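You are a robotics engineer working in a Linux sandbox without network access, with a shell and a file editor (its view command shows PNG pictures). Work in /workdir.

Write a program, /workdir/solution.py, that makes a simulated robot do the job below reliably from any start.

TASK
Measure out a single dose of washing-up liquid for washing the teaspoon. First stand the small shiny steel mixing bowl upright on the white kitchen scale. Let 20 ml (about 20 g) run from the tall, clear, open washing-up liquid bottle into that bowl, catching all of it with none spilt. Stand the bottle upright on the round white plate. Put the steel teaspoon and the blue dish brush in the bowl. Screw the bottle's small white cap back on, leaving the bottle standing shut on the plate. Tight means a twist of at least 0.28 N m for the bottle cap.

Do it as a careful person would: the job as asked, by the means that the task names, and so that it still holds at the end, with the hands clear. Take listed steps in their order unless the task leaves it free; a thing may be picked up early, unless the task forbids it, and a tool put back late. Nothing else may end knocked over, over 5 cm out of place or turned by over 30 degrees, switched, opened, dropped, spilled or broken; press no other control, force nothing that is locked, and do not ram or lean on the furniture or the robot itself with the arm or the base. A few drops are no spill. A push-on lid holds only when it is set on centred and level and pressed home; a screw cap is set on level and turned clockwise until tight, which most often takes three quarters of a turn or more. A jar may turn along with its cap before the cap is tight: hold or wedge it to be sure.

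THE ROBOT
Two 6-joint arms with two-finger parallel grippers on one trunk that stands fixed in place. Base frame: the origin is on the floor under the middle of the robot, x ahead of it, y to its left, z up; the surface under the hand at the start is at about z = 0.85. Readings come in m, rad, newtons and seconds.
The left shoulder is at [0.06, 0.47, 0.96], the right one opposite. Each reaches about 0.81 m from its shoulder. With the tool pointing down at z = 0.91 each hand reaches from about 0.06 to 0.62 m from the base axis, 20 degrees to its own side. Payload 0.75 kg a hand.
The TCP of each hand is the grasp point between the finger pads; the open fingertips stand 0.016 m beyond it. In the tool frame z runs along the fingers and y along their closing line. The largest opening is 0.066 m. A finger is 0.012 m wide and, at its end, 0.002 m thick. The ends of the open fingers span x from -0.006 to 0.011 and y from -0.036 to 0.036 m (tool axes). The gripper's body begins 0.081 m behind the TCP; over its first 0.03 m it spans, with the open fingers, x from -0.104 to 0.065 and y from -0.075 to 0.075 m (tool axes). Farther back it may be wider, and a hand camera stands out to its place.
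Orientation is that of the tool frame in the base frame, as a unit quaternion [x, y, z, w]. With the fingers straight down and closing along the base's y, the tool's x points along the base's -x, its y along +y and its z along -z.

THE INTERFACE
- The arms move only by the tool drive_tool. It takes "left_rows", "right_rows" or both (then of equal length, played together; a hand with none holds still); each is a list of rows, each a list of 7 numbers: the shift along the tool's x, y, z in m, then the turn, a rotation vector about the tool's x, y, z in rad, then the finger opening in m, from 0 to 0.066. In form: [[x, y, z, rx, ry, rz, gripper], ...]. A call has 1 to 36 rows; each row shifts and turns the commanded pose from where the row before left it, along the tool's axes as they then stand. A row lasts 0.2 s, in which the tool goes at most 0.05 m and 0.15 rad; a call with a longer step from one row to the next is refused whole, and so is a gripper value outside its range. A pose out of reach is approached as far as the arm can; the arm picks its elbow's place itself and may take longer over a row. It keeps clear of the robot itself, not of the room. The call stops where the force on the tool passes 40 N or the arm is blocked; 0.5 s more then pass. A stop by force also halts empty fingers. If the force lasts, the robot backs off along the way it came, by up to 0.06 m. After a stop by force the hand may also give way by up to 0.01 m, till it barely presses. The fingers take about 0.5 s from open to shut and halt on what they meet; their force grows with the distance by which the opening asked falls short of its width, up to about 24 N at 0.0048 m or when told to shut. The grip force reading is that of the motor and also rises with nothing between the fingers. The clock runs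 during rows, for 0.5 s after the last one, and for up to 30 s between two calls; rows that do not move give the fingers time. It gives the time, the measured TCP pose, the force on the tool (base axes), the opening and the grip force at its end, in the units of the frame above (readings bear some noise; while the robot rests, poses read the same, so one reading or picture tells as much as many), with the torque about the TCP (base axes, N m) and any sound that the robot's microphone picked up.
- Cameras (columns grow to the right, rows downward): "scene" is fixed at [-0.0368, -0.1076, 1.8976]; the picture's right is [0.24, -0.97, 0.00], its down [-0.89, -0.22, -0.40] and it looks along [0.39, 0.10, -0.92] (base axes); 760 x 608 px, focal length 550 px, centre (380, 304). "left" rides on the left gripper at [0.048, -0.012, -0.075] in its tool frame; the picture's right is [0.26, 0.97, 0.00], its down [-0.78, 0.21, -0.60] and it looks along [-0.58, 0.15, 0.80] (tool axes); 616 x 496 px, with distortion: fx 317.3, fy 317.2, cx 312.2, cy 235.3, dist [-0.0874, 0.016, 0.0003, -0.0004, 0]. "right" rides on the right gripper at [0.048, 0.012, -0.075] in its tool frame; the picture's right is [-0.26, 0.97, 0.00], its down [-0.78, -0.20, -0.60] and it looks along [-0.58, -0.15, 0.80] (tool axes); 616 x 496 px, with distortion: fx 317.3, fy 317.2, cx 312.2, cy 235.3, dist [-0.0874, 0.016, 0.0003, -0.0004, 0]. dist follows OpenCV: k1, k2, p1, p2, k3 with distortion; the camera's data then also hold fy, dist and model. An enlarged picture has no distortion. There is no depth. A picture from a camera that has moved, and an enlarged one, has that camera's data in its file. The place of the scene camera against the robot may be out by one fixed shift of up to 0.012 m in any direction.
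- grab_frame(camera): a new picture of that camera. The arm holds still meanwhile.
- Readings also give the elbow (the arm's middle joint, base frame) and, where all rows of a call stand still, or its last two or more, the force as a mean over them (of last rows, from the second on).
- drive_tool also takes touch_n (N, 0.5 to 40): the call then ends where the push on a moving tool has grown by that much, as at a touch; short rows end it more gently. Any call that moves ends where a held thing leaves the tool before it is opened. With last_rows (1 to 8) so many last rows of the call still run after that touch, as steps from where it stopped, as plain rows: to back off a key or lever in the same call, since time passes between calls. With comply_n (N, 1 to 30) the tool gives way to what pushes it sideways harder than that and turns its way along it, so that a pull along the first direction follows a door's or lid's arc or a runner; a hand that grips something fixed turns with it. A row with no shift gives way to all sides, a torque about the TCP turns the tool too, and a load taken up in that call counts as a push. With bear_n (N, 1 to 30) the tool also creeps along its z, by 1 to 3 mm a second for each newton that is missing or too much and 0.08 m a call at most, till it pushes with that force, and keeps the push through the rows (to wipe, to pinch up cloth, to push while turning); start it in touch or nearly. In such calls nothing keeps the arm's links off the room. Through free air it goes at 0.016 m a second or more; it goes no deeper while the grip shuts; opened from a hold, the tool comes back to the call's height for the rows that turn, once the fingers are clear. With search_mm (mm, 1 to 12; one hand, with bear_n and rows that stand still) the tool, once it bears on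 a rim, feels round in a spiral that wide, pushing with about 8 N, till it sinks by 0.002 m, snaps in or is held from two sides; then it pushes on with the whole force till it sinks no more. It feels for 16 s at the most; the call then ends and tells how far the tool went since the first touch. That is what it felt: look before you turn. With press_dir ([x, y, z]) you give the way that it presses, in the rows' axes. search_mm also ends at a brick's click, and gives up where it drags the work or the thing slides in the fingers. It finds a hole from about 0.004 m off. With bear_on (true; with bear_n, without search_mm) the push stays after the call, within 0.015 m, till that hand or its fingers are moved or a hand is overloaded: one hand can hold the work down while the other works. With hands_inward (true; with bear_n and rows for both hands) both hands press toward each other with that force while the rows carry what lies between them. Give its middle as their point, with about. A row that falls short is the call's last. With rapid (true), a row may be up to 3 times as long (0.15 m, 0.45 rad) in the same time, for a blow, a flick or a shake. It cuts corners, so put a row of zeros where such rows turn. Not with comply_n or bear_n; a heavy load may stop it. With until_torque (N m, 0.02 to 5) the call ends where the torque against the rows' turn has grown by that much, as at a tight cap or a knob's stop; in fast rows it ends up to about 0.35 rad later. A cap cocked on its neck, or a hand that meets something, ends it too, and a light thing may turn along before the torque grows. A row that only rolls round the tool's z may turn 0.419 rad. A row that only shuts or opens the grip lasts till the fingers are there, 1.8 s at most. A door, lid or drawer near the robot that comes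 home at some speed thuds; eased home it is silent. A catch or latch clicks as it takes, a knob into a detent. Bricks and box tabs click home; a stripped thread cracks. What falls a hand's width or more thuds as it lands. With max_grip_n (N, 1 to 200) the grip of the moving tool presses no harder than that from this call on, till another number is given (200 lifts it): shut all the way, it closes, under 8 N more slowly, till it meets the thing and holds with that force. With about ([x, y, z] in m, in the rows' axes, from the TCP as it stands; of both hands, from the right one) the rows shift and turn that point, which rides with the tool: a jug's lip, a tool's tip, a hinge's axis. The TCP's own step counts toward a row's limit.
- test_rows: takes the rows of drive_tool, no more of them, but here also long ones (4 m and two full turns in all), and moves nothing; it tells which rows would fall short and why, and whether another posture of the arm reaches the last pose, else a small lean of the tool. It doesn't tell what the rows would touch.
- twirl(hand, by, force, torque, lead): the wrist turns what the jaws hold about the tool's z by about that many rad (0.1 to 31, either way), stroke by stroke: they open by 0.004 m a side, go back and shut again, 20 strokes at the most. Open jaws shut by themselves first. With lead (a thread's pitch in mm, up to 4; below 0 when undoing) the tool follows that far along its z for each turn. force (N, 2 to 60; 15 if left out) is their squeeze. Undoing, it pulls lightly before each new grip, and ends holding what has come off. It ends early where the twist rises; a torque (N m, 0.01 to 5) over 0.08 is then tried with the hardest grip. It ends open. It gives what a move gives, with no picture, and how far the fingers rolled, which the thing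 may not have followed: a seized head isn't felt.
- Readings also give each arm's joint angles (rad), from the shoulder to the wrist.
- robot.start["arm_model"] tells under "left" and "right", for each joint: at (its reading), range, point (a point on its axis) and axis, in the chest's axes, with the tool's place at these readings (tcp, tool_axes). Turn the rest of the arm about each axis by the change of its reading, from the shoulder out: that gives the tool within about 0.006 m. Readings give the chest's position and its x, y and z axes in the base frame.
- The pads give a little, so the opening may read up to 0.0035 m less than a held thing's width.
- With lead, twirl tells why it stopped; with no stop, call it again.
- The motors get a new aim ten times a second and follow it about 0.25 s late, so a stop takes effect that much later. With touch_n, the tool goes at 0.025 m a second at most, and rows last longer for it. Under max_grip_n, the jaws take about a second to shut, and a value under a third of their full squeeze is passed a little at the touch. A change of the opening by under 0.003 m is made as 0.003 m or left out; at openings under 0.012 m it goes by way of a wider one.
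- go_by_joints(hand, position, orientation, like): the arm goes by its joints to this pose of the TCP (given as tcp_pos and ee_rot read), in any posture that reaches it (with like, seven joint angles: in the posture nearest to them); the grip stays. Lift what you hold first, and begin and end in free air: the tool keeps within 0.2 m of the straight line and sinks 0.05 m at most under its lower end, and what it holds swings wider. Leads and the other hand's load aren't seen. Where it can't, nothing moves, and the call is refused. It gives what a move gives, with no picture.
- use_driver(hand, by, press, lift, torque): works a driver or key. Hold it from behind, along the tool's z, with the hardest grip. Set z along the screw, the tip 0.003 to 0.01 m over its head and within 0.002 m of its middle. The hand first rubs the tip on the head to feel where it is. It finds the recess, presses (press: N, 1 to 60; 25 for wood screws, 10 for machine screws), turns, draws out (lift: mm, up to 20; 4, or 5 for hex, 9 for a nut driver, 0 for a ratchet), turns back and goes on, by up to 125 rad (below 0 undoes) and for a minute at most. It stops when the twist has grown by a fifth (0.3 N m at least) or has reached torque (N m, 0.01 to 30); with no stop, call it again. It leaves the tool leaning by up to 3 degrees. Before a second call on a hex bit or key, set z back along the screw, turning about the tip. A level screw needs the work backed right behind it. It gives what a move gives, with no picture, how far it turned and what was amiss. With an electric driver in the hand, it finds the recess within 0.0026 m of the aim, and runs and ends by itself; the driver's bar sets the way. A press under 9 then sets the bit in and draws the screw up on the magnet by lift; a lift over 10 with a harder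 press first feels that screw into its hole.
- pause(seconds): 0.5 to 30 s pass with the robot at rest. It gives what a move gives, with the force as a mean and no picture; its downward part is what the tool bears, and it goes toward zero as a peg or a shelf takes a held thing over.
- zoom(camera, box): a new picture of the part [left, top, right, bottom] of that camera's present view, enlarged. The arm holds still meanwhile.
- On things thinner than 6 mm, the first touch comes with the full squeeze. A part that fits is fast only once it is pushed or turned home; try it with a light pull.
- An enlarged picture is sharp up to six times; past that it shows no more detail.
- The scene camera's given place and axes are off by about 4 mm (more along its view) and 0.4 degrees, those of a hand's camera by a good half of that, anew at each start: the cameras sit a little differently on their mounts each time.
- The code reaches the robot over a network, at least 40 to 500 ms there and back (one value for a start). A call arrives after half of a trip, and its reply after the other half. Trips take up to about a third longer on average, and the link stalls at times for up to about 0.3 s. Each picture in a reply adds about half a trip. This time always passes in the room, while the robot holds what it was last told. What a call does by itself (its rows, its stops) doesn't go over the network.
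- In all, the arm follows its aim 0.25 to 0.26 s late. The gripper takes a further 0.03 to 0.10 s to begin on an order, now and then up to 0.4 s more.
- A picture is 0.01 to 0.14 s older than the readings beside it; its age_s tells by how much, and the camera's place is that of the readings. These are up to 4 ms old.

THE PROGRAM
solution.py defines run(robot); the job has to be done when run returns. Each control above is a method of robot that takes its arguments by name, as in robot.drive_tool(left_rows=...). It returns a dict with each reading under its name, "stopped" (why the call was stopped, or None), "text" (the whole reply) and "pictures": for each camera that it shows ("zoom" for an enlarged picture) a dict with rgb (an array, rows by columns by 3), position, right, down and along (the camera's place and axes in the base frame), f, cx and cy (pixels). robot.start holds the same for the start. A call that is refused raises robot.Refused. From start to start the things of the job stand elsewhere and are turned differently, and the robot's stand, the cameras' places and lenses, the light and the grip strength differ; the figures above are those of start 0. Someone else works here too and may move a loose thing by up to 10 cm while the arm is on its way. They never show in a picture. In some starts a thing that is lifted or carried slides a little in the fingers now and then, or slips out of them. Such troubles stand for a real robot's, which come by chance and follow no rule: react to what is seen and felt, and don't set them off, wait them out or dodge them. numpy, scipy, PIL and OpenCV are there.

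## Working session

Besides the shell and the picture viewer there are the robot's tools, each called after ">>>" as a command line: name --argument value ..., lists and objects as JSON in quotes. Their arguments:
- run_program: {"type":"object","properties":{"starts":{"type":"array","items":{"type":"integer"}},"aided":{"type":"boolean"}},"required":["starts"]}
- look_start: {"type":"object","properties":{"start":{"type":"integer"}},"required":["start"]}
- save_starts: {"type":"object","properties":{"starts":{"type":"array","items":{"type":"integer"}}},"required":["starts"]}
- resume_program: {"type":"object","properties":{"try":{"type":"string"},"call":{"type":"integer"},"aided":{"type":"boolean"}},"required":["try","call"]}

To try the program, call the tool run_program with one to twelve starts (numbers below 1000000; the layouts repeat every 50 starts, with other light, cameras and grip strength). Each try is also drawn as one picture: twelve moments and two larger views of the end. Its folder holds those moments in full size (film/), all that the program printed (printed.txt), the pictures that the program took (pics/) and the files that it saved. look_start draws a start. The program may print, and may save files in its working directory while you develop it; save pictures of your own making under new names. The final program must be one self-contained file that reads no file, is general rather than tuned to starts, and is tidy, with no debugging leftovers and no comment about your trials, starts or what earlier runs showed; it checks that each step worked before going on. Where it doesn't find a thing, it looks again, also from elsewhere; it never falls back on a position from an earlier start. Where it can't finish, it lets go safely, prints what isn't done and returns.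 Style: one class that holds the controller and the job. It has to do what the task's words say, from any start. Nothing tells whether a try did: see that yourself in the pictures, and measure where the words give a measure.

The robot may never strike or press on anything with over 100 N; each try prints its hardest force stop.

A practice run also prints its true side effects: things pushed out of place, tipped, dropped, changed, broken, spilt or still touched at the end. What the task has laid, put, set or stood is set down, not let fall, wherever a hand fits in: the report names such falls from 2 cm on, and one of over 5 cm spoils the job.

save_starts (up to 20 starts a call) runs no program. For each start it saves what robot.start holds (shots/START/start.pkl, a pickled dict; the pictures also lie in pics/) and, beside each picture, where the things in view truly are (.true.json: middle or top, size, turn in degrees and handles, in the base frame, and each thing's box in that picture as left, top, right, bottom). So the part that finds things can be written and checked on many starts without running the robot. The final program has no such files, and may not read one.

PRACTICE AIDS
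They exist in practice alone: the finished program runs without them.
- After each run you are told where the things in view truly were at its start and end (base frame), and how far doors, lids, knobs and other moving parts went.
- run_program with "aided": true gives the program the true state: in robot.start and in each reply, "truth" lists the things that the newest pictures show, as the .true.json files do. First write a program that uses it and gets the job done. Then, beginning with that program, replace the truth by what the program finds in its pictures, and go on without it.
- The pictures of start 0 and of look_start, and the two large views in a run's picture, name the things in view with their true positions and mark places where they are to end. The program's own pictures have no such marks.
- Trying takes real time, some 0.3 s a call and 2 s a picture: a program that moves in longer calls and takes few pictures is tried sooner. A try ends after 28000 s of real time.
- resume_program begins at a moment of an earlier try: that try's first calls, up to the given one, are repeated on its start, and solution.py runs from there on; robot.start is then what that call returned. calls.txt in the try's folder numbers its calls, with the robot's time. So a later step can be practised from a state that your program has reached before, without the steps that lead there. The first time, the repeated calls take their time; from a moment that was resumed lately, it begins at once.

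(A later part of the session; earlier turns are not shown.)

```bash
cd /workdir; cat src/a_head.py; sed -n 1,260p src/f_job.py
```

```text
"""Dose 20 g of washing-up liquid into the bowl on the scale, add spoon and brush, and cap the bottle on the plate."""
import contextlib
import itertools

import cv2
import numpy as np
from scipy.optimize import least_squares
from scipy.sparse.csgraph import dijkstra
from scipy.spatial.transform import Rotation

UP = np.array([0.0, 0.0, 1.0])
DEG = np.pi / 180
HANDS = ("left", "right")

# The arms: shoulders, link lengths, joint directions and joint ranges.
SHOULDER = {"left": np.array([0.06, 0.47, 0.96]), "right": np.array([0.06, -0.47, 0.96])}
SIDE = {"left": 1, "right": -1}
SIGN = {"left": np.array([-1.0, 1, 1, -1, 1, -1]), "right": np.ones(6)}
UPPER_ARM, UPPER_BEND, FOREARM, HAND = np.hypot(0.3, 0.06), np.arctan2(0.06, 0.3), 0.3, 0.2
LOWEST = np.array([-3.054, -1.815, 0.035, -3.054, -1.832, -3.054])
HIGHEST = np.array([3.054, 1.221, 3.106, 3.054, 2.199, 3.054])
OPEN = 0.066
HOUSING = [[0, -0.055, -0.092, 0.024], [0, 0.055, -0.092, 0.024], [0, 0, -0.11, 0.04], [0, 0, -0.16, 0.04],
           [0.045, 0, -0.095, 0.03], [-0.07, 0, -0.105, 0.036]]

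# Heights and sizes of the things, in m.
COUNTER, HEADROOM = 0.85, 1.55
PAN_HEIGHT, DISPLAY = 0.018, np.array([-0.104, 0.0, 0.018])
PLATE_RADIUS, PLATE_FLOOR = 0.0995, 0.006
BOWL_RADIUS = 0.103
BOWL_INSIDE = np.array([[0.0, 0.044, 0.066, 0.082, 0.092, 0.098, 0.105], [0.002, 0.003, 0.016, 0.036, 0.06, 0.1, 0.1]])
BOTTLE_HEIGHT, CAP_DEPTH = 0.293, 0.017
DOSE, TIGHT = 20, 0.28

# Balls (x, y, z, radius) that fill each thing, in its own frame: on what it stands, x along its length.
BALLS = {
    "scale": [[x, y, -0.042, 0.06] for x in (-0.07, 0.034) for y in (-0.028, 0.028)],
    "plate": [[0, 0, -0.08, 0.1]],
    "bowl": [[across * np.cos(a), across * np.sin(a), z, radius] for across, z, radius, count in
             ((0.1, 0.096, 0.004, 36), (0.088, 0.05, 0.008, 18), (0.062, 0.016, 0.008, 12))
             for a in np.arange(count) * 2 * np.pi / count],
    "bottle": [[x, 0, z, 0.023] for x in (-0.02, 0.02) for z in np.arange(0.023, 0.23, 0.033)]
              + [[0, 0, 0.245, 0.025], [0, 0, 0.278, 0.015]],
    "cap": [[0, 0, 0.017, 0.017], [0, 0, 0.033, 0.011]],
    "spoon": [[x, 0, 0.0105 + 0.1 * x, 0.004] for x in np.arange(-0.067, 0.03, 0.012)]
             + [[0.045, -0.006, 0.008, 0.008], [0.045, 0.006, 0.008, 0.008], [0.064, 0, 0.008, 0.005]],
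    "brush": [[x, 0, 0.021 + 0.11 * x, 0.01] for x in np.arange(-0.115, 0.08, 0.0125)]
              + [[0.1 + x, y, z, 0.008] for x, y in ((0.017, 0), (0, 0.017), (0, -0.017), (-0.017, 0)) for z in (0.008, 0.031)],
}

# For each thing: the height of its middle, how far around it a picture has to reach, how far its edges move as it turns.
FRAMES = {"scale": (0.018, 0.17, 0.09), "plate": (0.02, 0.135, 0), "bowl": (0.1, 0.14, 0), "bottle": (0.16, 0.14, 0.018),
          "cap": (0.02, 0.05, 0), "spoon": (0.008, 0.1, 0.055), "brush": (0.02, 0.16, 0.1)}
# The turn after which it looks the same, the grain at which it is searched for, and the fit that makes it certain in a search.
PERIODS = {"scale": 2 * np.pi, "plate": 1e-9, "bowl": 1e-9, "bottle": np.pi, "cap": 1e-9, "spoon": 2 * np.pi, "brush": 2 * np.pi}
GRAINS = {"scale": 0.003, "plate": 0.004, "bowl": 0.003, "bottle": 0.002, "cap": 0.0017, "spoon": 0.002, "brush": 0.004}
CERTAIN = {"scale": 0.4, "plate": 0.48, "bowl": 0.42, "bottle": 0.46, "cap": 0.53, "spoon": 0.46, "brush": 0.5}
# So much less is enough where it was last seen.
EXPECTED = 0.09
# The finger gaps between which it is held.
GAPS = {"bowl": (0.0015, 0.016), "bottle": (0.032, 0.047), "neck": (0.007, 0.032), "cap": (0.026, 0.036),
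        "spoon": (0.001, 0.014), "brush": (0.008, 0.028)}
# The change of that gap which tells that it has slid in the fingers.
SLID = {"bowl": 0.003, "bottle": 0.00065}
# For each handle: where it is taken, how high the fingertips stay, the best lean of the hand, and the fingers' opening.
HANDLES = {"spoon": (-0.04, 0, 30 * DEG, 0.025), "brush": (-0.01, 0.007, -20 * DEG, 0.045)}

# What the cameras look for. BODIES are stacks of ovals (height, half length, half width), of which the silhouette shows.
# RINGS (x, y, z, radius, lean to the left) and OUTLINES (x, half width, z) are sharp edges.
BODIES = {
    "bottle": [[0, 0.001, 0.001], [0, 0.0404, 0.0205], [0.008, 0.0422, 0.0216], [0.06, 0.0428, 0.0225], [0.12, 0.0415, 0.022],
               [0.16, 0.0403, 0.0213], [0.195, 0.0385, 0.0202], [0.23, 0.034, 0.0185], [0.255, 0.0259, 0.017],
               [0.2756, 0.0142, 0.0142], [0.292, 0.0132, 0.0132]],
    "cap": [[0, 0.001, 0.001], [0, 0.0165, 0.0165], [0.023, 0.016, 0.016]],
}
RINGS = {"scale": [[-0.104, -0.055, 0.02, 0.009, 0]], "plate": [[0, 0, 0.019, 0.0992, 0]],
         "bowl": [[0, 0, 0.099, 0.103, 0], [0, 0, 0.099, 0.098, 0]], "bottle": [[0, 0, 0.292, 0.0118, 0]],
         "mouth": [[0, 0, 0, 0.0124, 0], [0, 0, -0.019, 0.0124, 0]], "brush": [[0.104, 0, 0.032, 0.0205, 0]],
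         "cap": [[0, 0, 0.0227, 0.0163, 0], [0, 0, 0.0414, 0.0105, 0]]}
OUTLINES = {
    "scale": [[[-0.128, 0, 0.017], [-0.128, 0.065, 0.017], [-0.122, 0.079, 0.017], [-0.108, 0.085, 0.017], [0.072, 0.085, 0.017],
               [0.086, 0.079, 0.017], [0.092, 0.065, 0.017], [0.092, 0, 0.017]],
              [[-0.116, 0, 0.018], [-0.116, 0.03, 0.018], [-0.092, 0.03, 0.018], [-0.092, 0, 0.018]]],
    "spoon": [[[-0.0705, 0, 0.002], [-0.0685, 0.0034, 0.002], [-0.065, 0.0041, 0.0023], [-0.03, 0.0032, 0.0065],
               [0, 0.002, 0.011], [0.015, 0.002, 0.013], [0.022, 0.0027, 0.011], [0.026, 0.0065, 0.01], [0.032, 0.0117, 0.0095],
               [0.04, 0.0142, 0.009], [0.047, 0.0144, 0.009], [0.056, 0.0126, 0.009], [0.064, 0.0084, 0.01],
               [0.068, 0.004, 0.01], [0.069, 0, 0.01]]],
    "brush": [[[-0.123, 0, 0.007], [-0.121, 0.0057, 0.007], [-0.114, 0.0105, 0.006], [-0.06, 0.0122, 0.009],
               [-0.03, 0.0112, 0.0145], [0, 0.009, 0.02], [0.035, 0.0074, 0.028], [0.07, 0.0087, 0.032], [0.086, 0.01, 0.032]]],
}
# After a slip, the spoon may lie upturned and the bowl may lean on the scale's edge.
LEANING = {f"bowl leaning by {lean:.2f}": [[0, 0, 0.099 * np.cos(lean) + 0.045 * np.sin(lean), radius, lean]
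                                           for radius in (0.103, 0.098)] for lean in np.arange(6, 22, 3) * DEG}
SLIPPED = {"spoon": ["upturned spoon"], "bowl": list(LEANING)}
OUTLINES["upturned spoon"] = [[[x, y, 0.0145 - z - 0.065 * x] for x, y, z in OUTLINES["spoon"][0]]]
RINGS.update(LEANING)

# The back and the right end of the counter are taken up: posts (x, y, radius, height), seen from the scale.
TAKEN = ([(0.265, y, 0.1, 0.095) for y in np.arange(-0.6, 0.7, 0.1)] + [(0.45, y, 0.13, 0.35) for y in np.arange(-0.9, 0.8, 0.15)]
         + [(0.06, -0.7, 0.07, 0.1), (0.06, -0.82, 0.07, 0.1), (0.26, -0.75, 0.12, 0.28), (0.3, 0.52, 0.15, 0.18)])
FRONT_EDGE, FREE_DEPTH = -0.268, 0.06
# One post that covers the whole counter and all on it, and the middles (y) of the strips in which it is seen enlarged.
WHOLE_COUNTER, STRIPS = (5.25, 0, 5, COUNTER + 0.3), (-0.48, 0.48, -0.16, 0.16)

# The digits 0 to 9 of the scale's display: how much ink lies in each of 8 by 5 cells.
DIGITS = np.array([list(map(int, digit)) for digit in (
    "1797167276940589404994049850586828517961", "1692087920329200292002920019201394388877",
    "2798277287310670039302950295007833498877", "1798277286210660178101585110498727828972",
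    "0059001990055911819154191967984449300191", "5889476210752208999443068000498627738971",
    "0698258264841109799397068850495827717971", "7789944367001930057001930049100670007600",
    "2798277176850663878158376940498606838982", "1797177286940588506949879011485628528971")]) / 9

# The map of the counter: one cell a millimetre, rows toward the robot, columns to its right.
MAP_CORNER, MAP_SHAPE, CELL = np.array([0.80, 0.70]), (560, 1400), 0.001

# How far the cameras and the joints' zeros may be out: scene camera (turn, shift), then for
# each hand its six joints and its camera's mount (turn, shift).
SPREAD = np.r_[[0.007] * 3, [0.008] * 3,
               np.tile([0.013, 0.006, 0.008, 0.042, 0.035, 0.038] + [0.003] * 3 + [0.002] * 3, 2)]

# The outlines of the open fingertips in the left hand's picture (the right one's is its mirror
# image) when the camera sits as given, and their middles in the tool frame.
TIP_OUTLINES = np.array([[[122.1, 147.1], [211.3, 139.0], [209.0, 170.1], [167.6, 248.7]],
                         [[420.0, 301.9], [403.5, 215.8], [416.4, 190.4], [484.1, 228.1]]])
TIP_MIDDLES = np.array([[0.005, -0.036, 0.003], [0.005, 0.036, 0.003]])


class Job:
    """The controller of the two arms and the job that they do."""

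    def __init__(self, robot):
        self.robot = robot
        self.reading = dict(robot.start)
        self.cameras = {name: self.view(name, picture) for name, picture in robot.start["pictures"].items()}
        self.errors = np.zeros(len(SPREAD))
        self.sightings = []
        self.tips = {}
        self.marks = None
        self.shapes = {}
        self.command = {hand: self.read_joints(hand) for hand in HANDS}
        self.in_step = {hand: True for hand in HANDS}
        self.trim = {hand: np.zeros((2, 6)) for hand in HANDS}
        self.grip = {hand: OPEN for hand in HANDS}
        self.load = {hand: np.zeros((0, 4)) for hand in HANDS}
        self.obstacles = {"shoulders": [(x, y, 0.08, z + 0.03) for x, y, z in SHOULDER.values()]}
        self.found = {}
        self.held = {}
        self.taken_at = {}
        self.empty_weight = self.weight = self.plate_home = None
        self.cap_tight = False


    # ------------------------------------------------------------------ the steps of the job

    def find_large_things(self):
        """Find what the arms have to keep clear of. Until then they keep above all of it."""
        self.obstacles["rest"] = [WHOLE_COUNTER]
        scale, *_ = map(self.find, ("scale", "bowl", "plate", "bottle"))
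        self.obstacles["rest"] = [(*self.spot(scale, [x, y, 0])[:2], radius, COUNTER + height) for x, y, radius, height in TAKEN]

    def survey(self):
        """Find the things and calibrate the cameras and the arms; first of all, if the hands have to help in looking."""
        for hand in HANDS:
            self.park(hand)
        try:
            self.find_large_things()
        except RuntimeError:
            self.calibrate_all()
            self.find_large_things()
        self.calibrate_all()
        self.find_large_things()
        for name in ("brush", "spoon", "cap"):
            with contextlib.suppress(RuntimeError):
                self.find(name)

    def bowl_on_scale(self):
        return self.apart(self.find("bowl"), self.found["scale"]) < 0.035

    def stand_bowl(self):
        """Take the bowl by its rim and stand it on the scale, unless it stands there."""
        def grips(bowl):
            toward = self.bearing(SHOULDER["left"] - bowl[:3])
            carried = self.about_z(self.bearing(SHOULDER["left"] - scale[:3]) - toward)
            leans_on_scale = self.apart(bowl, scale) < 0.165
            for swing, lean, roll in itertools.product(*map(np.radians, (range(-60, 61, 15), range(-30, 31, 10), (-90, 90)))):
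                axes = self.tool(toward + swing + np.pi, 78 * DEG, roll) @ self.about_y(lean)
                rim = 0.099 * self.heading(toward + swing) + (0.078 if leans_on_scale else 0.09) * UP
                stretch = np.linalg.norm(scale[:3] + 0.05 * UP + carried @ (rim - HAND * axes[:, 2]) - SHOULDER["left"])
                yield (0.3 * abs(swing) + 0.5 * abs(lean) + 20 * max(stretch - 0.57, 0),
                       [(bowl[:3] + rim - 0.06 * axes[:, 2], axes), (bowl[:3] + rim, axes)])

        def settings():
            for aside, yaw in itertools.product((0, 0.008, 0.016), np.arange(-60, 61, 10) * DEG):
                point, axes = self.holding_at("left", self.spot(scale, [0, aside, PAN_HEIGHT]), self.found["bowl"][3] + yaw)
                yield 25 * aside + 0.2 * abs(yaw), [(point + 0.035 * UP, axes), (point, axes)]

        if self.bowl_on_scale():
            return
        scale = self.find("scale")
        self.move("left", *self.approach_open("left", "bowl", grips, 0.05), within=0.002)
        self.lift("left", "bowl", 0.055)
        over, (point, axes) = self.choose("left", settings(), ["scale"], from_here=True)[1]
        self.move("left", over, step=0.015)
        self.check_grip("left", "bowl")
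        self.lower("left", point, axes, 0.018, 0.001)
        self.let_go("left", 0.035, -0.06 * axes[:, 2])
        self.park("left")
        if not self.bowl_on_scale():
            raise RuntimeError("the bowl isn't on the scale")

    def approach_bowl(self, hand, plans, touch=()):
        poses = self.approach(hand, "bowl", plans, touch)
        if self.found["bowl"][2] == COUNTER:
            raise RuntimeError("the bowl has left the scale")
        return poses

    def work_place(self):
        """The nearest place for the plate at which the left hand reaches the bottle and the right one its neck."""
        plate, scale = self.found["plate"][:3], self.found["scale"]
        places = plate + np.array([[x, y, 0] for x in np.arange(-0.2, 0.051, 0.005) for y in np.arange(-0.1, 0.3, 0.005)])
        left, right = (np.linalg.norm((places - SHOULDER[hand])[:, :2], axis=1) for hand in HANDS)
        faults = (left - 0.785).clip(0) + (right - 0.4).clip(0) + (scale[0] + FRONT_EDGE + 0.05 - places[:, 0]).clip(0)
        for name in set(self.found) & set(self.obstacles) - {"plate"}:
            if self.apart(self.found[name], plate) > 0.06:
                posts = np.array(self.obstacles[name])
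                room = (np.linalg.norm(places[:, None, :2] - posts[:, :2], axis=2) - posts[:, 2]).min(1)
                faults += 2 * (PLATE_RADIUS + 0.01 - room).clip(0)
        return places[np.argmin(np.linalg.norm(places - plate, axis=1) + 10 * faults)]

    def slide_plate(self, target):
        """Push the plate, with the bottle on it, toward a place with the fingertips of the right hand; aslant if need be."""
        def pushes(plate):
            for swing, pitch, roll in itertools.product(range(-60, 61, 15), (90, 82, 75, 68, 60, 52), (0, np.pi)):
                toward = self.bearing(target - plate[:3]) + swing * DEG
                axes = self.tool(toward, pitch * DEG, roll)
                behind = (0.006 + self.tip_depth(axes, OPEN)) * UP - (0.102 + 0.01 * np.cos(pitch * DEG)) * self.heading(toward)
                start = plate[:3] + behind - 0.015 * self.heading(toward)
                cost = 0.02 * (90 - pitch) + 0.06 * abs(swing)
                yield cost, [(start + 0.05 * UP, axes), (start, axes), (plate[:3] + behind, axes)]

        *way_down, (point, axes) = self.approach_open("right", "plate", pushes)
        ahead, way = self.heading(self.bearing(point - way_down[1][0])), target - self.found["plate"][:3]
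        way = ahead * max(way @ ahead, way @ way / (2 * max(way @ ahead, 0.02)))
        if self.plate_home is None:
            self.plate_home = self.found["plate"][:3]
        self.move("right", *way_down, within=0.003)
        self.move("right", (point + way, axes), step=0.005, free=False)
        for name in ("plate", "bottle") if self.found["bottle"][2] > COUNTER else ("plate",):
            self.note(name, self.found[name] + [*way, 0])
        self.move("right", (point + way - 0.02 * ahead, axes), (point + way - 0.02 * ahead + 0.05 * UP, axes))
        self.park("right")

    def drag_plate(self, target):
        """Draw the empty plate to a place with the two fingertips of the right hand in its well."""
        def grips(plate):
            toward = self.bearing(target - plate[:3])
            point = plate[:3] + 0.04 * self.heading(toward) + (PLATE_FLOOR + 0.018) * UP
            for roll in (0, np.pi):
                axes = self.tool(toward, np.pi / 2, roll)
                yield 0, [(point + 0.058 * UP, axes), (point, axes)]

        _, (point, axes) = self.approach_open("right", "plate", grips)
        way = target - self.found["plate"][:3]
        if self.plate_home is None:
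            self.plate_home = self.found["plate"][:3]
        self.lower("right", point, axes, 0.012, 0.01)
        way += 0.012 * self.heading(self.bearing(way))
        self.move("right", (point - 0.008 * UP, axes), (point - 0.008 * UP + way, axes), step=0.005, free=False)
        self.note("plate", np.r_[target, 0])
        self.move("right", (point + 0.06 * UP + way, axes), free=False)
        self.park("right")

    def bring_plate_near(self):
        """Slide the plate to where both hands reach a bottle on it, if it stands too far off."""
        for _ in range(5):
            if self.apart(self.find("plate"), self.work_place()) < 0.016:
                break
            (self.slide_plate if self.found["bottle"][2] > COUNTER else self.drag_plate)(self.work_place())

    def return_plate(self):
        """Slide the plate back to where it stood."""
        for _ in range(5):
            if self.plate_home is None or self.apart(self.find("plate"), self.plate_home) < 0.025:
                return
            self.find("bottle")
            self.slide_plate(self.plate_home)
        raise RuntimeError("the plate isn't back in its place")

    def cap_grips(self, cap, pitches=(90,)):
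        toward = self.bearing(cap[:3] - SHOULDER["right"])
        for pitch, swing in itertools.product(pitches, np.array([0, -20, 20, -45, 45, -90, 90]) * DEG):
            axes = self.tool(toward + swing, pitch * DEG)
            point = cap[:3] + (0.005 + self.tip_depth(axes, 0.033)) * UP
            point -= (point[2] - cap[2] - 0.014) * np.tan((90 - pitch) * DEG) * self.heading(toward + swing)
            yield 0.02 * (90 - pitch) + 0.2 * abs(swing), [(point + 0.055 * UP, axes), (point, axes)]

    def handy(self, point):
        """Whether the right hand can take the cap from above at a point while the bottle stands on the plate."""
        plate, shoulder = self.found["plate"][:3], SHOULDER["right"]
        swing = self.wrap(self.bearing(point - shoulder) - self.bearing(plate - shoulder))
        return 0.3 < self.apart(point, shoulder) < 0.54 and swing < -0.33 and self.apart(point, plate) > 0.145

    def lay_cap_ready(self):
        """Move the cap to the nearest handy place."""
        def settings():
            cap, scale = self.found["cap"], self.found["scale"]
            for x, y in itertools.product(np.arange(FRONT_EDGE + 0.06, FREE_DEPTH, 0.02), np.arange(-0.85, -0.25, 0.02)):
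                target = self.spot(scale, [x, y, 0])
                if self.handy(target) and all(self.apart(target, post) > post[2] + 0.08 for post in self.obstacles["rest"]):
                    swing = self.bearing(target - SHOULDER["right"]) - self.bearing(cap[:3] - SHOULDER["right"])
                    point, axes = self.holding_at("right", target, cap[3] + swing)
                    yield 5 * self.apart(target, cap), [(point + 0.05 * UP, axes), (point, axes)]

        poses = self.approach_open("right", "cap", lambda cap: self.cap_grips(cap, (90, 80, 70, 60, 50)))
        self.move("right", *poses, within=0.0015)
        self.lift("right", "cap", 0.05)
        over, (point, axes) = self.choose("right", settings(), ["counter"], from_here=True)[1]
        self.move("right", over, step=0.02)
        self.check_grip("right", "cap")
        self.lower("right", point, axes, 0.014, 0.003)
        self.let_go("right", 0.035, 0.055 * UP)
        self.find("cap", ("right", "scene"))
        self.park("right")

    def prepare(self):
        """Make room for the work with two hands before the bottle stands in the way."""
        self.bring_plate_near()
        if not self.handy(self.known("cap")[:3]):
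            self.lay_cap_ready()

    @staticmethod
    def wrist_up(q):
        """Whether the wrist is bent the way that leaves its roll free for pouring."""
        return q[4] < 0

    def turn_bottle(self):
        """Turn the standing bottle's length toward the right arm. Its neck is oval and falls in line with the fingers."""
        def grips(bottle):
            neck = bottle[:3] + (BOTTLE_HEIGHT - 0.009) * UP
            angle = self.wrap(self.bearing(neck - SHOULDER["right"]) - bottle[3], np.pi)
            choices = np.radians([(0, 20, 40, 55), (0, 10, 25, 45), (0, 10, 20, 30)])
            for end, askew, short, pitch in itertools.product((0, np.pi), *choices):
                first, last = (self.tool(bottle[3] + end + np.sign(angle) * turn, pitch) for turn in (askew, abs(angle) - short))
                if askew <= abs(angle) - short > 0.2:
                    yield (0.6 * askew + 3 * short + pitch,
                           [(neck - 0.07 * first[:, 2], first), (neck, first), (neck, last), (neck - 0.07 * last[:, 2], last)])

        ready, first, last, clear = self.approach_open("right", "bottle", grips, suits=self.wrist_up)
        self.move("right", ready, first, within=0.003)
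        self.grasp("right", "neck")
        self.move("right", last, step=0.006, free=False)
        self.note("bottle", np.r_[self.found["bottle"][:3], self.bearing(last[1][:, 2])])
        self.let_go("right", OPEN, clear[0] - last[0])
        self.park("right")

    def take_bottle(self):
        """Take the bottle across its narrow side, having turned it first if that can't be reached."""
        def grips(bottle):
            for azimuth, height in itertools.product(bottle[3] + np.array([0, np.pi]), (0.15, 0.165)):
                axes = self.tool(azimuth, 0)
                point = bottle[:3] + height * UP + 0.004 * axes[:, 2]
                yield 20 * (height - 0.15), [(point - 0.095 * axes[:, 2], axes), (point, axes), (point + 0.06 * UP, axes)]

        self.grip["right"] = OPEN
        for _ in range(3):
            if self.can("right", grips(self.find("bottle")), ["bottle"], self.wrist_up):
                break
            self.turn_bottle()
        self.move("right", *self.approach("right", "bottle", grips, suits=self.wrist_up)[:2], within=0.002)
        self.lift("right", "bottle", 0.06)

    def watch_scale(self):
        """Point the left hand's camera at the display."""
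        def stations():
            for side in (38, 25, 50, 10):
                toward = self.found["scale"][3] - side * DEG
                point = self.spot(self.found["scale"], DISPLAY) - 0.164 * self.heading(toward) + 0.16 * UP
                yield 0.01 * abs(side - 38), [(point, self.tool(toward, 80 * DEG))]

        self.grip["left"] = OPEN
        self.travel("left", self.choose("left", stations())[0])
        return self.grab("left")

    def pour(self, view, tilt):
        """Dip the tilted bottle again and again, as far as gives a few grams each time, until the dose is there within a gram."""
        level, weight = self.joints("right")[5] + tilt, self.weigh(view)
        tilt, running = tilt + 12 * DEG, False
        while weight < self.empty_weight + DOSE - 1 and tilt < 117 * DEG:
            self.check_grip("right", "bottle")
            dip, rest = (np.r_[self.joints("right")[:5], level - angle] for angle in (tilt, tilt - 4 * DEG))
            self.follow("right", self.sweep(self.joints("right"), dip, 0.09) + [dip] * 2 + [rest] * 4, free=False)
            gained = self.weigh(view, None if running else weight) - weight
            if gained < -5:
                raise RuntimeError("the bowl has left the scale")
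            weight += gained
            flow = max(gained, 0) + (3 if gained > 0 and not running else 0)
            wanted = np.clip((self.empty_weight + DOSE - weight) / 2.2, 1, 3.5)
            tilt += DEG * (0.5 * (wanted ** 0.67 - flow ** 0.67) + 0.04 * gained)
            running |= gained > 0

    def dose(self):
        """Tip the bottle over the bowl while the left hand's camera reads the scale."""
        def pourings(bowl):
            length = BOTTLE_HEIGHT - self.held["right"][1][0]
            for azimuth in np.arange(-10, 61, 5) * DEG:
                point = bowl[:3] - (length + 0.025) * self.heading(azimuth + np.pi / 2) + 0.185 * UP
                tipped = [(point, self.tool(azimuth, 0, -tilt * DEG)) for tilt in (70, 118)]
                yield abs(azimuth - 15 * DEG), [(point + 0.01 * UP, self.tool(azimuth, 0)), *tipped]

        self.stand_bowl()
        self.take_bottle()
```

```bash
cd /workdir; sed -n 260,540p src/f_job.py; grep -n "def lower" -A22 src/b_motion.py
```

```text
        self.take_bottle()
        upright, tipped, _ = self.approach_bowl("right", pourings)
        view = self.watch_scale()
        if self.empty_weight is None:
            self.empty_weight = self.weigh(view)
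        self.move("right", tipped, step=0.02, within=0.003)
        try:
            self.pour(view, 70 * DEG)
        finally:
            self.move("right", tipped, step=0.02, free=False)
            self.ask("pause", seconds=1.5)
            self.move("right", upright, step=0.02, free=False)
        weight = self.weigh(view)
        self.park("left")
        if weight < self.empty_weight + DOSE - 1:
            raise RuntimeError(f"only {weight - self.empty_weight} g ran from the bottle")
        self.weight = weight

    def bottle_on_plate(self):
        return self.apart(self.find("plate"), self.find("bottle")) < 0.03

    def stand_bottle(self):
        """Stand the bottle in the middle of the plate, its length toward the left arm as far as that goes."""
        def settings(plate):
            wanted = self.bearing(plate[:3] - SHOULDER["left"])
            for yaw in np.arange(-180, 180, 5) * DEG:
                point, axes = self.holding_at("right", plate[:3] + PLATE_FLOOR * UP, yaw)
                yield 2 * abs(self.wrap(yaw - wanted, np.pi)), [(point + 0.065 * UP, axes), (point, axes)]

        if "right" not in self.held:
            if self.bottle_on_plate():
                return
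            self.take_bottle()
        _, (point, axes) = self.approach("right", "plate", settings)
        self.check_grip("right", "bottle")
        self.lower("right", point, axes, 0.038, 0.016)
        self.let_go("right", OPEN, -0.085 * axes[:, 2], 0.17 * UP)
        self.park("right")
        if not self.bottle_on_plate():
            raise RuntimeError("the bottle isn't on the plate")

    def layings(self, bowl):
        """Ways to lay what the left hand holds in the bowl; the deeper it lies, the better."""
        _, offset, turn = self.held["left"]
        balls, count = self.gripper("left"), len(self.load["left"])
        draws = np.random.default_rng(0).uniform([-np.pi, -0.3, -1, -0.08, -0.03], [np.pi, 0.8, 1, 0.04, 0.03], (40000, 5))
        axes = Rotation.from_euler("ZYX", draws[:, :3]).as_matrix() @ turn.T
        points = Rotation.from_euler("z", draws[:, :1]).apply(np.c_[draws[:, 3:], 0 * draws[:, 0]]) - axes @ offset
        middles = points[:, None] + balls[:, :3] @ axes.transpose(0, 2, 1)
        across, wall = np.linalg.norm(middles[..., :2], axis=2), np.linspace(0, 0.15, 300)
        needs, gaps = [], np.abs(wall[:, None] - wall)
        for k, radius in enumerate(balls[:, 3] + np.where(np.arange(len(balls)) < count + 2, 0.006, 0.009)):
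            rests = (np.interp(wall, *BOWL_INSIDE) + np.sqrt((radius ** 2 - gaps ** 2).clip(0))) * (gaps < radius)
            needs.append(np.interp(across[:, k], wall, rests.max(1)) - middles[:, k, 2])
        points[:, 2] += np.max(needs, axis=0)
        costs = 60 * (2 * np.max(needs, axis=0) - np.max(needs[:count], axis=0) + middles[:, :count, 2].mean(1))
        points += bowl[:3]
        good = (across[:, count - 1] < 0.09) & ((across[:, :count] < BOWL_RADIUS) | (middles[:, :count, 0] > 0.02)).all(1)
        good &= np.linalg.norm(points + 0.05 * UP - HAND * axes[:, :, 2] - SHOULDER["left"], axis=1) < 0.615
        for k in np.nonzero(good)[0]:
            back = 0.05 * UP - 0.03 * self.heading(self.bearing(bowl[:3] - SHOULDER["left"]))
            yield costs[k], [(points[k] + back + 0.03 * UP, axes[k]), (points[k] + 0.015 * UP, axes[k]), (points[k], axes[k])]

    def bowl_has_gained(self):
        """Whether the scale shows that something has come into the bowl since it was last read."""
        before, self.weight = self.weight, self.weigh(self.watch_scale())
        self.park("left")
        return self.weight > before + 4

    def handle_grips(self, name, place, inward=0.0, steepest=(30, 24)):
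        """Grips on a handle, at or inward of its best spot, with the hand leaning along it and canted across it."""
        along, above, slant, opening = HANDLES[name]
        leans, cants = (np.arange(-most, most + 1, step) * DEG for most, step in zip(steepest, (10, 6)))
        for end, lean, cant in itertools.product((0, np.pi), leans, cants):
            leaning = self.tool(place[3] + end, np.pi / 2 - lean)
            axes = leaning @ self.turn([cant, 0, 0])
            point = self.spot(place, [along + inward, 0, 0]) + leaning @ [-0.002, 0, 0.008] - 0.016 * axes[:, 2]
            point[2] = COUNTER + above + self.tip_depth(axes, opening)
            yield abs(lean * np.cos(end) - slant) + 4 * abs(cant) + 1.5 * (end == 0), [(point + 0.055 * UP, axes), (point, axes)]

    def take_by_handle(self, name, wide=OPEN, **limits):
        """Take the spoon or the brush with the left hand. For the flat spoon, the fingertips feel for the counter."""
        _, above, _, opening = HANDLES[name]
        ready, (point, axes) = self.approach_open("left", name, lambda place: self.handle_grips(name, place, **limits), wide)
        self.grip["left"] = opening
        self.move("left", ready, (point + 0.014 * UP, axes))
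        self.lower("left", point, axes, 0.012, 0.001 if above else 0.012)
        self.lift("left", name, 0.055)

    def spoon_in_reach(self, place):
        """Whether the left hand could take the spoon by its handle at a place, with a bent elbow and room to spare."""
        touch = "spoon", "counter"
        try:
            q, poses = self.choose("left", self.handle_grips("spoon", place), touch)
        except RuntimeError:
            return False
        return q[2] > 0.6 and self.clearance("left", self.trace("left", poses, q, 0.03, 0.2), touch) > 0.005

    def bring_spoon_near(self):
        """Take the spoon by its neck, with the hand slanting far out, and lay it where its handle is in reach."""
        def settings():
            for place in places:
                point, axes = self.holding_at("left", place[:3], place[3])
                cost = 10 * self.apart(place, SHOULDER["left"]) + 0.5 * abs(place[3] - yaw)
                yield cost, [(point + 0.05 * UP, axes), (point, axes)]

        scale, yaw = self.found["scale"], self.found["spoon"][3]
        places = [np.r_[self.spot(scale, [FRONT_EDGE + 0.055, y, 0]), yaw + turn * DEG]
                  for y in np.arange(-0.16, 0.01, 0.02) for turn in (0, -25, 25, -50, 50)]
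        places = list(filter(self.spoon_in_reach, places))
        if not places:
            return
        self.take_by_handle("spoon", 0.04, inward=0.045, steepest=(50, 42))
        over, (point, axes) = self.choose("left", settings(), ["counter"], from_here=True)[1]
        self.move("left", over)
        self.check_grip("left", "spoon")
        self.lower("left", point, axes, 0.014, 0.002)
        self.let_go("left", 0.022, 0.055 * UP)
        self.park("left")
        self.find("spoon")

    def put_in_bowl(self, name):
        """Take the spoon or the brush by its handle and lay it in the bowl."""
        if self.weight is None:
            raise RuntimeError("the dose has to come first")
        if name in self.taken_at:
            self.stand_bowl()
            if self.bowl_has_gained():
                return
        place = self.find(name)
        if name == "spoon" and not self.spoon_in_reach(place):
            self.bring_spoon_near()
        self.take_by_handle(name)
        poses = self.approach_bowl("left", self.layings, ["scale", "spoon"])
        self.check_grip("left", name)
        self.move("left", *poses[:2], step=0.01, within=0.003)
        self.move("left", poses[2], step=0.005, free=False)
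        self.check_grip("left", name)
        balls = self.body("left", self.joints("left"))[:len(self.load["left"])]
        self.part_with("left")
        self.obstacles[name] = np.c_[balls[:, :2], balls[:, 3] + 0.03, balls[:, 2] + balls[:, 3] + 0.01]
        self.fingers("left", self.gap("left") + 0.016)
        self.move("left", *poses[1::-1], free=False)
        if not self.bowl_has_gained():
            raise RuntimeError(f"the {name} isn't in the bowl")

    def put_spoon_in(self):
        self.put_in_bowl("spoon")

    def put_brush_in(self):
        self.put_in_bowl("brush")

    def steady_bottle(self):
        """Hold the standing bottle with the left hand, and bear on it a little, or the arm would creep up with it."""
        def grips(bottle):
            toward = self.bearing(bottle[:3] - SHOULDER["left"])
            askew = self.wrap(bottle[3] - toward, np.pi)
            for share, short in itertools.product((1, 0.75, 0.5, 0.25), (0, 0.005, 0.01, 0.015)):
                axes = self.tool(toward + share * askew, 0)
                point = bottle[:3] + 0.125 * UP - short * axes[:, 2]
                if (1 - share) * abs(askew) < 20 * DEG:
                    yield 3 * (1 - share) * abs(askew) + 30 * short, [(point - 0.085 * axes[:, 2], axes), (point, axes)]

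        def firm(q):
            return abs(q[3]) < 1.7

        self.grip["left"] = OPEN
        if not self.can("left", grips(self.find("bottle")), ["bottle"], firm):
            self.take_bottle()
            self.stand_bottle()
        self.move("left", *self.approach("left", "bottle", grips, suits=firm), step=0.008, within=0.0015)
        self.grasp("left", "bottle")
        point, axes = self.pose("left")
        self.move("left", (point - 0.004 * UP, axes), free=False)

    def top_of_bottle(self):
        """Roughly where the mouth of the held bottle is. The bottle leans as it is shifted, so its top moves most."""
        standing = self.found["bottle"]
        fit, held = self.locate("bottle", self.cameras["scene"], standing)
        return standing[:3] + BOTTLE_HEIGHT * UP + (1.35 * (held - standing)[:3] if fit + EXPECTED > CERTAIN["bottle"] else 0)

    def over_neck(self):
        """The axes of the right tool at the start of a stroke."""
        return self.tool(self.bearing(self.found["bottle"][:3] - SHOULDER["right"]), np.pi / 2, -2.85)

    def set_cap_on(self):
        """Fetch the cap and let it down over the neck."""
        mouth, axes = self.top_of_bottle(), self.over_neck()
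        self.move("right", *self.approach_open("right", "cap", self.cap_grips), within=0.001)
        self.lift("right", "cap", 0.05)
        beside = mouth + 0.018 * UP - axes @ (self.held["right"][1] + [0.03, 0, 0])
        self.travel("right", self.choose("right", [(0, [(beside, axes)])], ["bottle"])[0])
        for _ in range(3):
            self.check_grip("right", "cap")
            self.held["right"] = "cap", self.find_held_cap(), axes.T
            mouth = self.find_mouth(mouth, axes)
            point = self.holding_at("right", mouth, 0)[0]
            self.move("right", (point + 0.014 * UP, axes), step=0.01)
            borne = self.lower("right", point, axes, 0.006, CAP_DEPTH + 0.013, within=0.001)
            if self.pose("right")[0][2] > point[2] - 0.6 * CAP_DEPTH:
                self.roll("right", 0, bear_n=8, search_mm=6)
            if borne and abs(point[2] - CAP_DEPTH - self.pose("right")[0][2]) < 0.4 * CAP_DEPTH:
                return self.part_with("right")
            self.move("right", (point + 0.018 * UP, axes), step=0.006, free=False)
        raise RuntimeError("the cap doesn't go over the neck")

    def regrip_cap(self):
        """Take the cap on the neck in the middle of the fingers, with the wrist rolled back, and bear on it a little."""
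        point, axes = self.found["cap"][:3] + 0.019 * UP, self.over_neck()
        if self.grip["right"] == 0:
            self.fall_in_step("right")
            self.fingers("right", self.gap("right") + 0.016)
            self.follow("right", self.sweep(self.joints("right"), np.r_[self.joints("right")[:5], -2.85], 0.14))
        else:
            self.travel("right", self.choose("right", [(0, [(point + 0.045 * UP, axes), (point, axes)])], ["bottle", "cap"])[0])
        self.move("right", (point, axes), within=0.001)
        self.grasp("right", "cap")
        self.move("right", (point - 0.006 * UP, axes), free=False)

    def tighten_cap(self):
        """Turn the cap clockwise, stroke by stroke, until the twist is well past tight or the fingers slip on it."""
        readings, twists = [], np.zeros(1)
        for _ in range(3):
            self.regrip_cap()
            while self.joints("right")[5] < 2.7:
                self.roll("right", 0.07 if twists[-1] > 0.08 else 0.2)
                self.check_grip("right", "cap")
                readings.append(self.reading["right_ft_torque"][2])
                twists = readings - np.median(readings[:9])
                if twists[-1] > TIGHT + 0.2 or (twists.max() > TIGHT + 0.02 and twists.argmax() < len(twists) - 4):
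                    return
        raise RuntimeError("the cap doesn't get tight")

    def shut_bottle(self):
        """Screw the cap on with the right hand while the left one keeps the bottle from turning."""
        if not (self.cap_tight and self.cap_on()):
            self.stand_bottle()
            self.attempt(self.bring_plate_near)
            if not self.cap_on() and not self.can("right", self.cap_grips(self.known("cap")), ["cap", "counter"]):
                self.lay_cap_ready()
            self.steady_bottle()
            if not self.cap_on() or self.find("cap")[2] == COUNTER:
                self.set_cap_on()
            self.tighten_cap()
            self.cap_tight, sideways = True, 0.05 * self.pose("right")[1][:, 0]
            self.let_go("right", OPEN, 0.045 * UP, 0.02 * UP + sideways, 0.02 * UP - sideways)
            self.park("right")
            self.let_go("left", OPEN, -0.085 * self.pose("left")[1][:, 2])
            self.park("left")
        if not self.bottle_on_plate() or self.find("cap")[2] == COUNTER:
            raise RuntimeError("the bottle doesn't stand shut on the plate")

    # ------------------------------------------------------------------ the whole job

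    def attempt(self, step):
        """Try a step up to four times, clearing the hands after each mishap. Gives the last mishap, or None."""
        for _ in range(4):
            try:
                return step()
            except (RuntimeError, self.robot.Refused) as trouble:
                mishap = str(trouble)
            for hand in 2 * HANDS[::-1]:
                with contextlib.suppress(RuntimeError, self.robot.Refused):
                    self.clear(hand)
        return mishap

    def do(self):
        """Do the steps in their order, and print those that couldn't be done."""
        mishap = self.attempt(self.survey)
        if mishap:
            print(f"Nothing is done: {mishap}.")
            return
        for step, words in ((self.stand_bowl, "stand the bowl on the scale"), (self.prepare, None),
                            (self.dose, "dose the liquid"), (self.stand_bottle, "stand the bottle on the plate"),
                            (self.put_spoon_in, "put the spoon in the bowl"), (self.put_brush_in, "put the brush in the bowl"),
                            (self.shut_bottle, "screw the cap on"), (self.return_plate, "slide the plate back")):
            mishap = self.attempt(step)
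            if mishap and words:
                print(f"Not done: {words}, as {mishap}.")
359:    def lower(self, hand, point, axes, above, below, within=0.003):
360-        """Let the tool down in steps, from above a point to below it, until something bears it. Tells whether something does."""
361-        self.move(hand, (point + above * UP, axes), within=within)
362-        path, heights = [self.joints(hand)] + self.line(hand, [(point - below * UP, axes)], 0.003), []
363-        for last, q in zip(path, path[1:]):
364-            if not self.follow(hand, [q], False, last):
365-                heights = []
366-            heights.append(self.pose(hand)[0][2])
367-            lag = heights[-1] - self.forward(hand, q)[0][2]
368-            if len(heights) > 2 and heights[-3] - heights[-1] < 0.0018 and lag > 0.0035:
369-                return True
370-        return False
371-
372-    def roll(self, hand, angle, **options):
373-        """Turn the tool about its fingers from wherever it is commanded to be."""
374-        count = int(abs(angle) / 0.1) + 1
375-        self.in_step[hand] = False
376-        self.send(hand, [[0, 0, 0, 0, 0, angle / count, self.grip[hand]]] * count, **options)
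377-
378-    def travel(self, hand, goal):
379-        """Take the arm to a posture through free air."""
380-        self.follow(hand, self.route(hand, goal))
381-        if np.abs(self.joints(hand) - goal)[3:].max() > 0.3:
```

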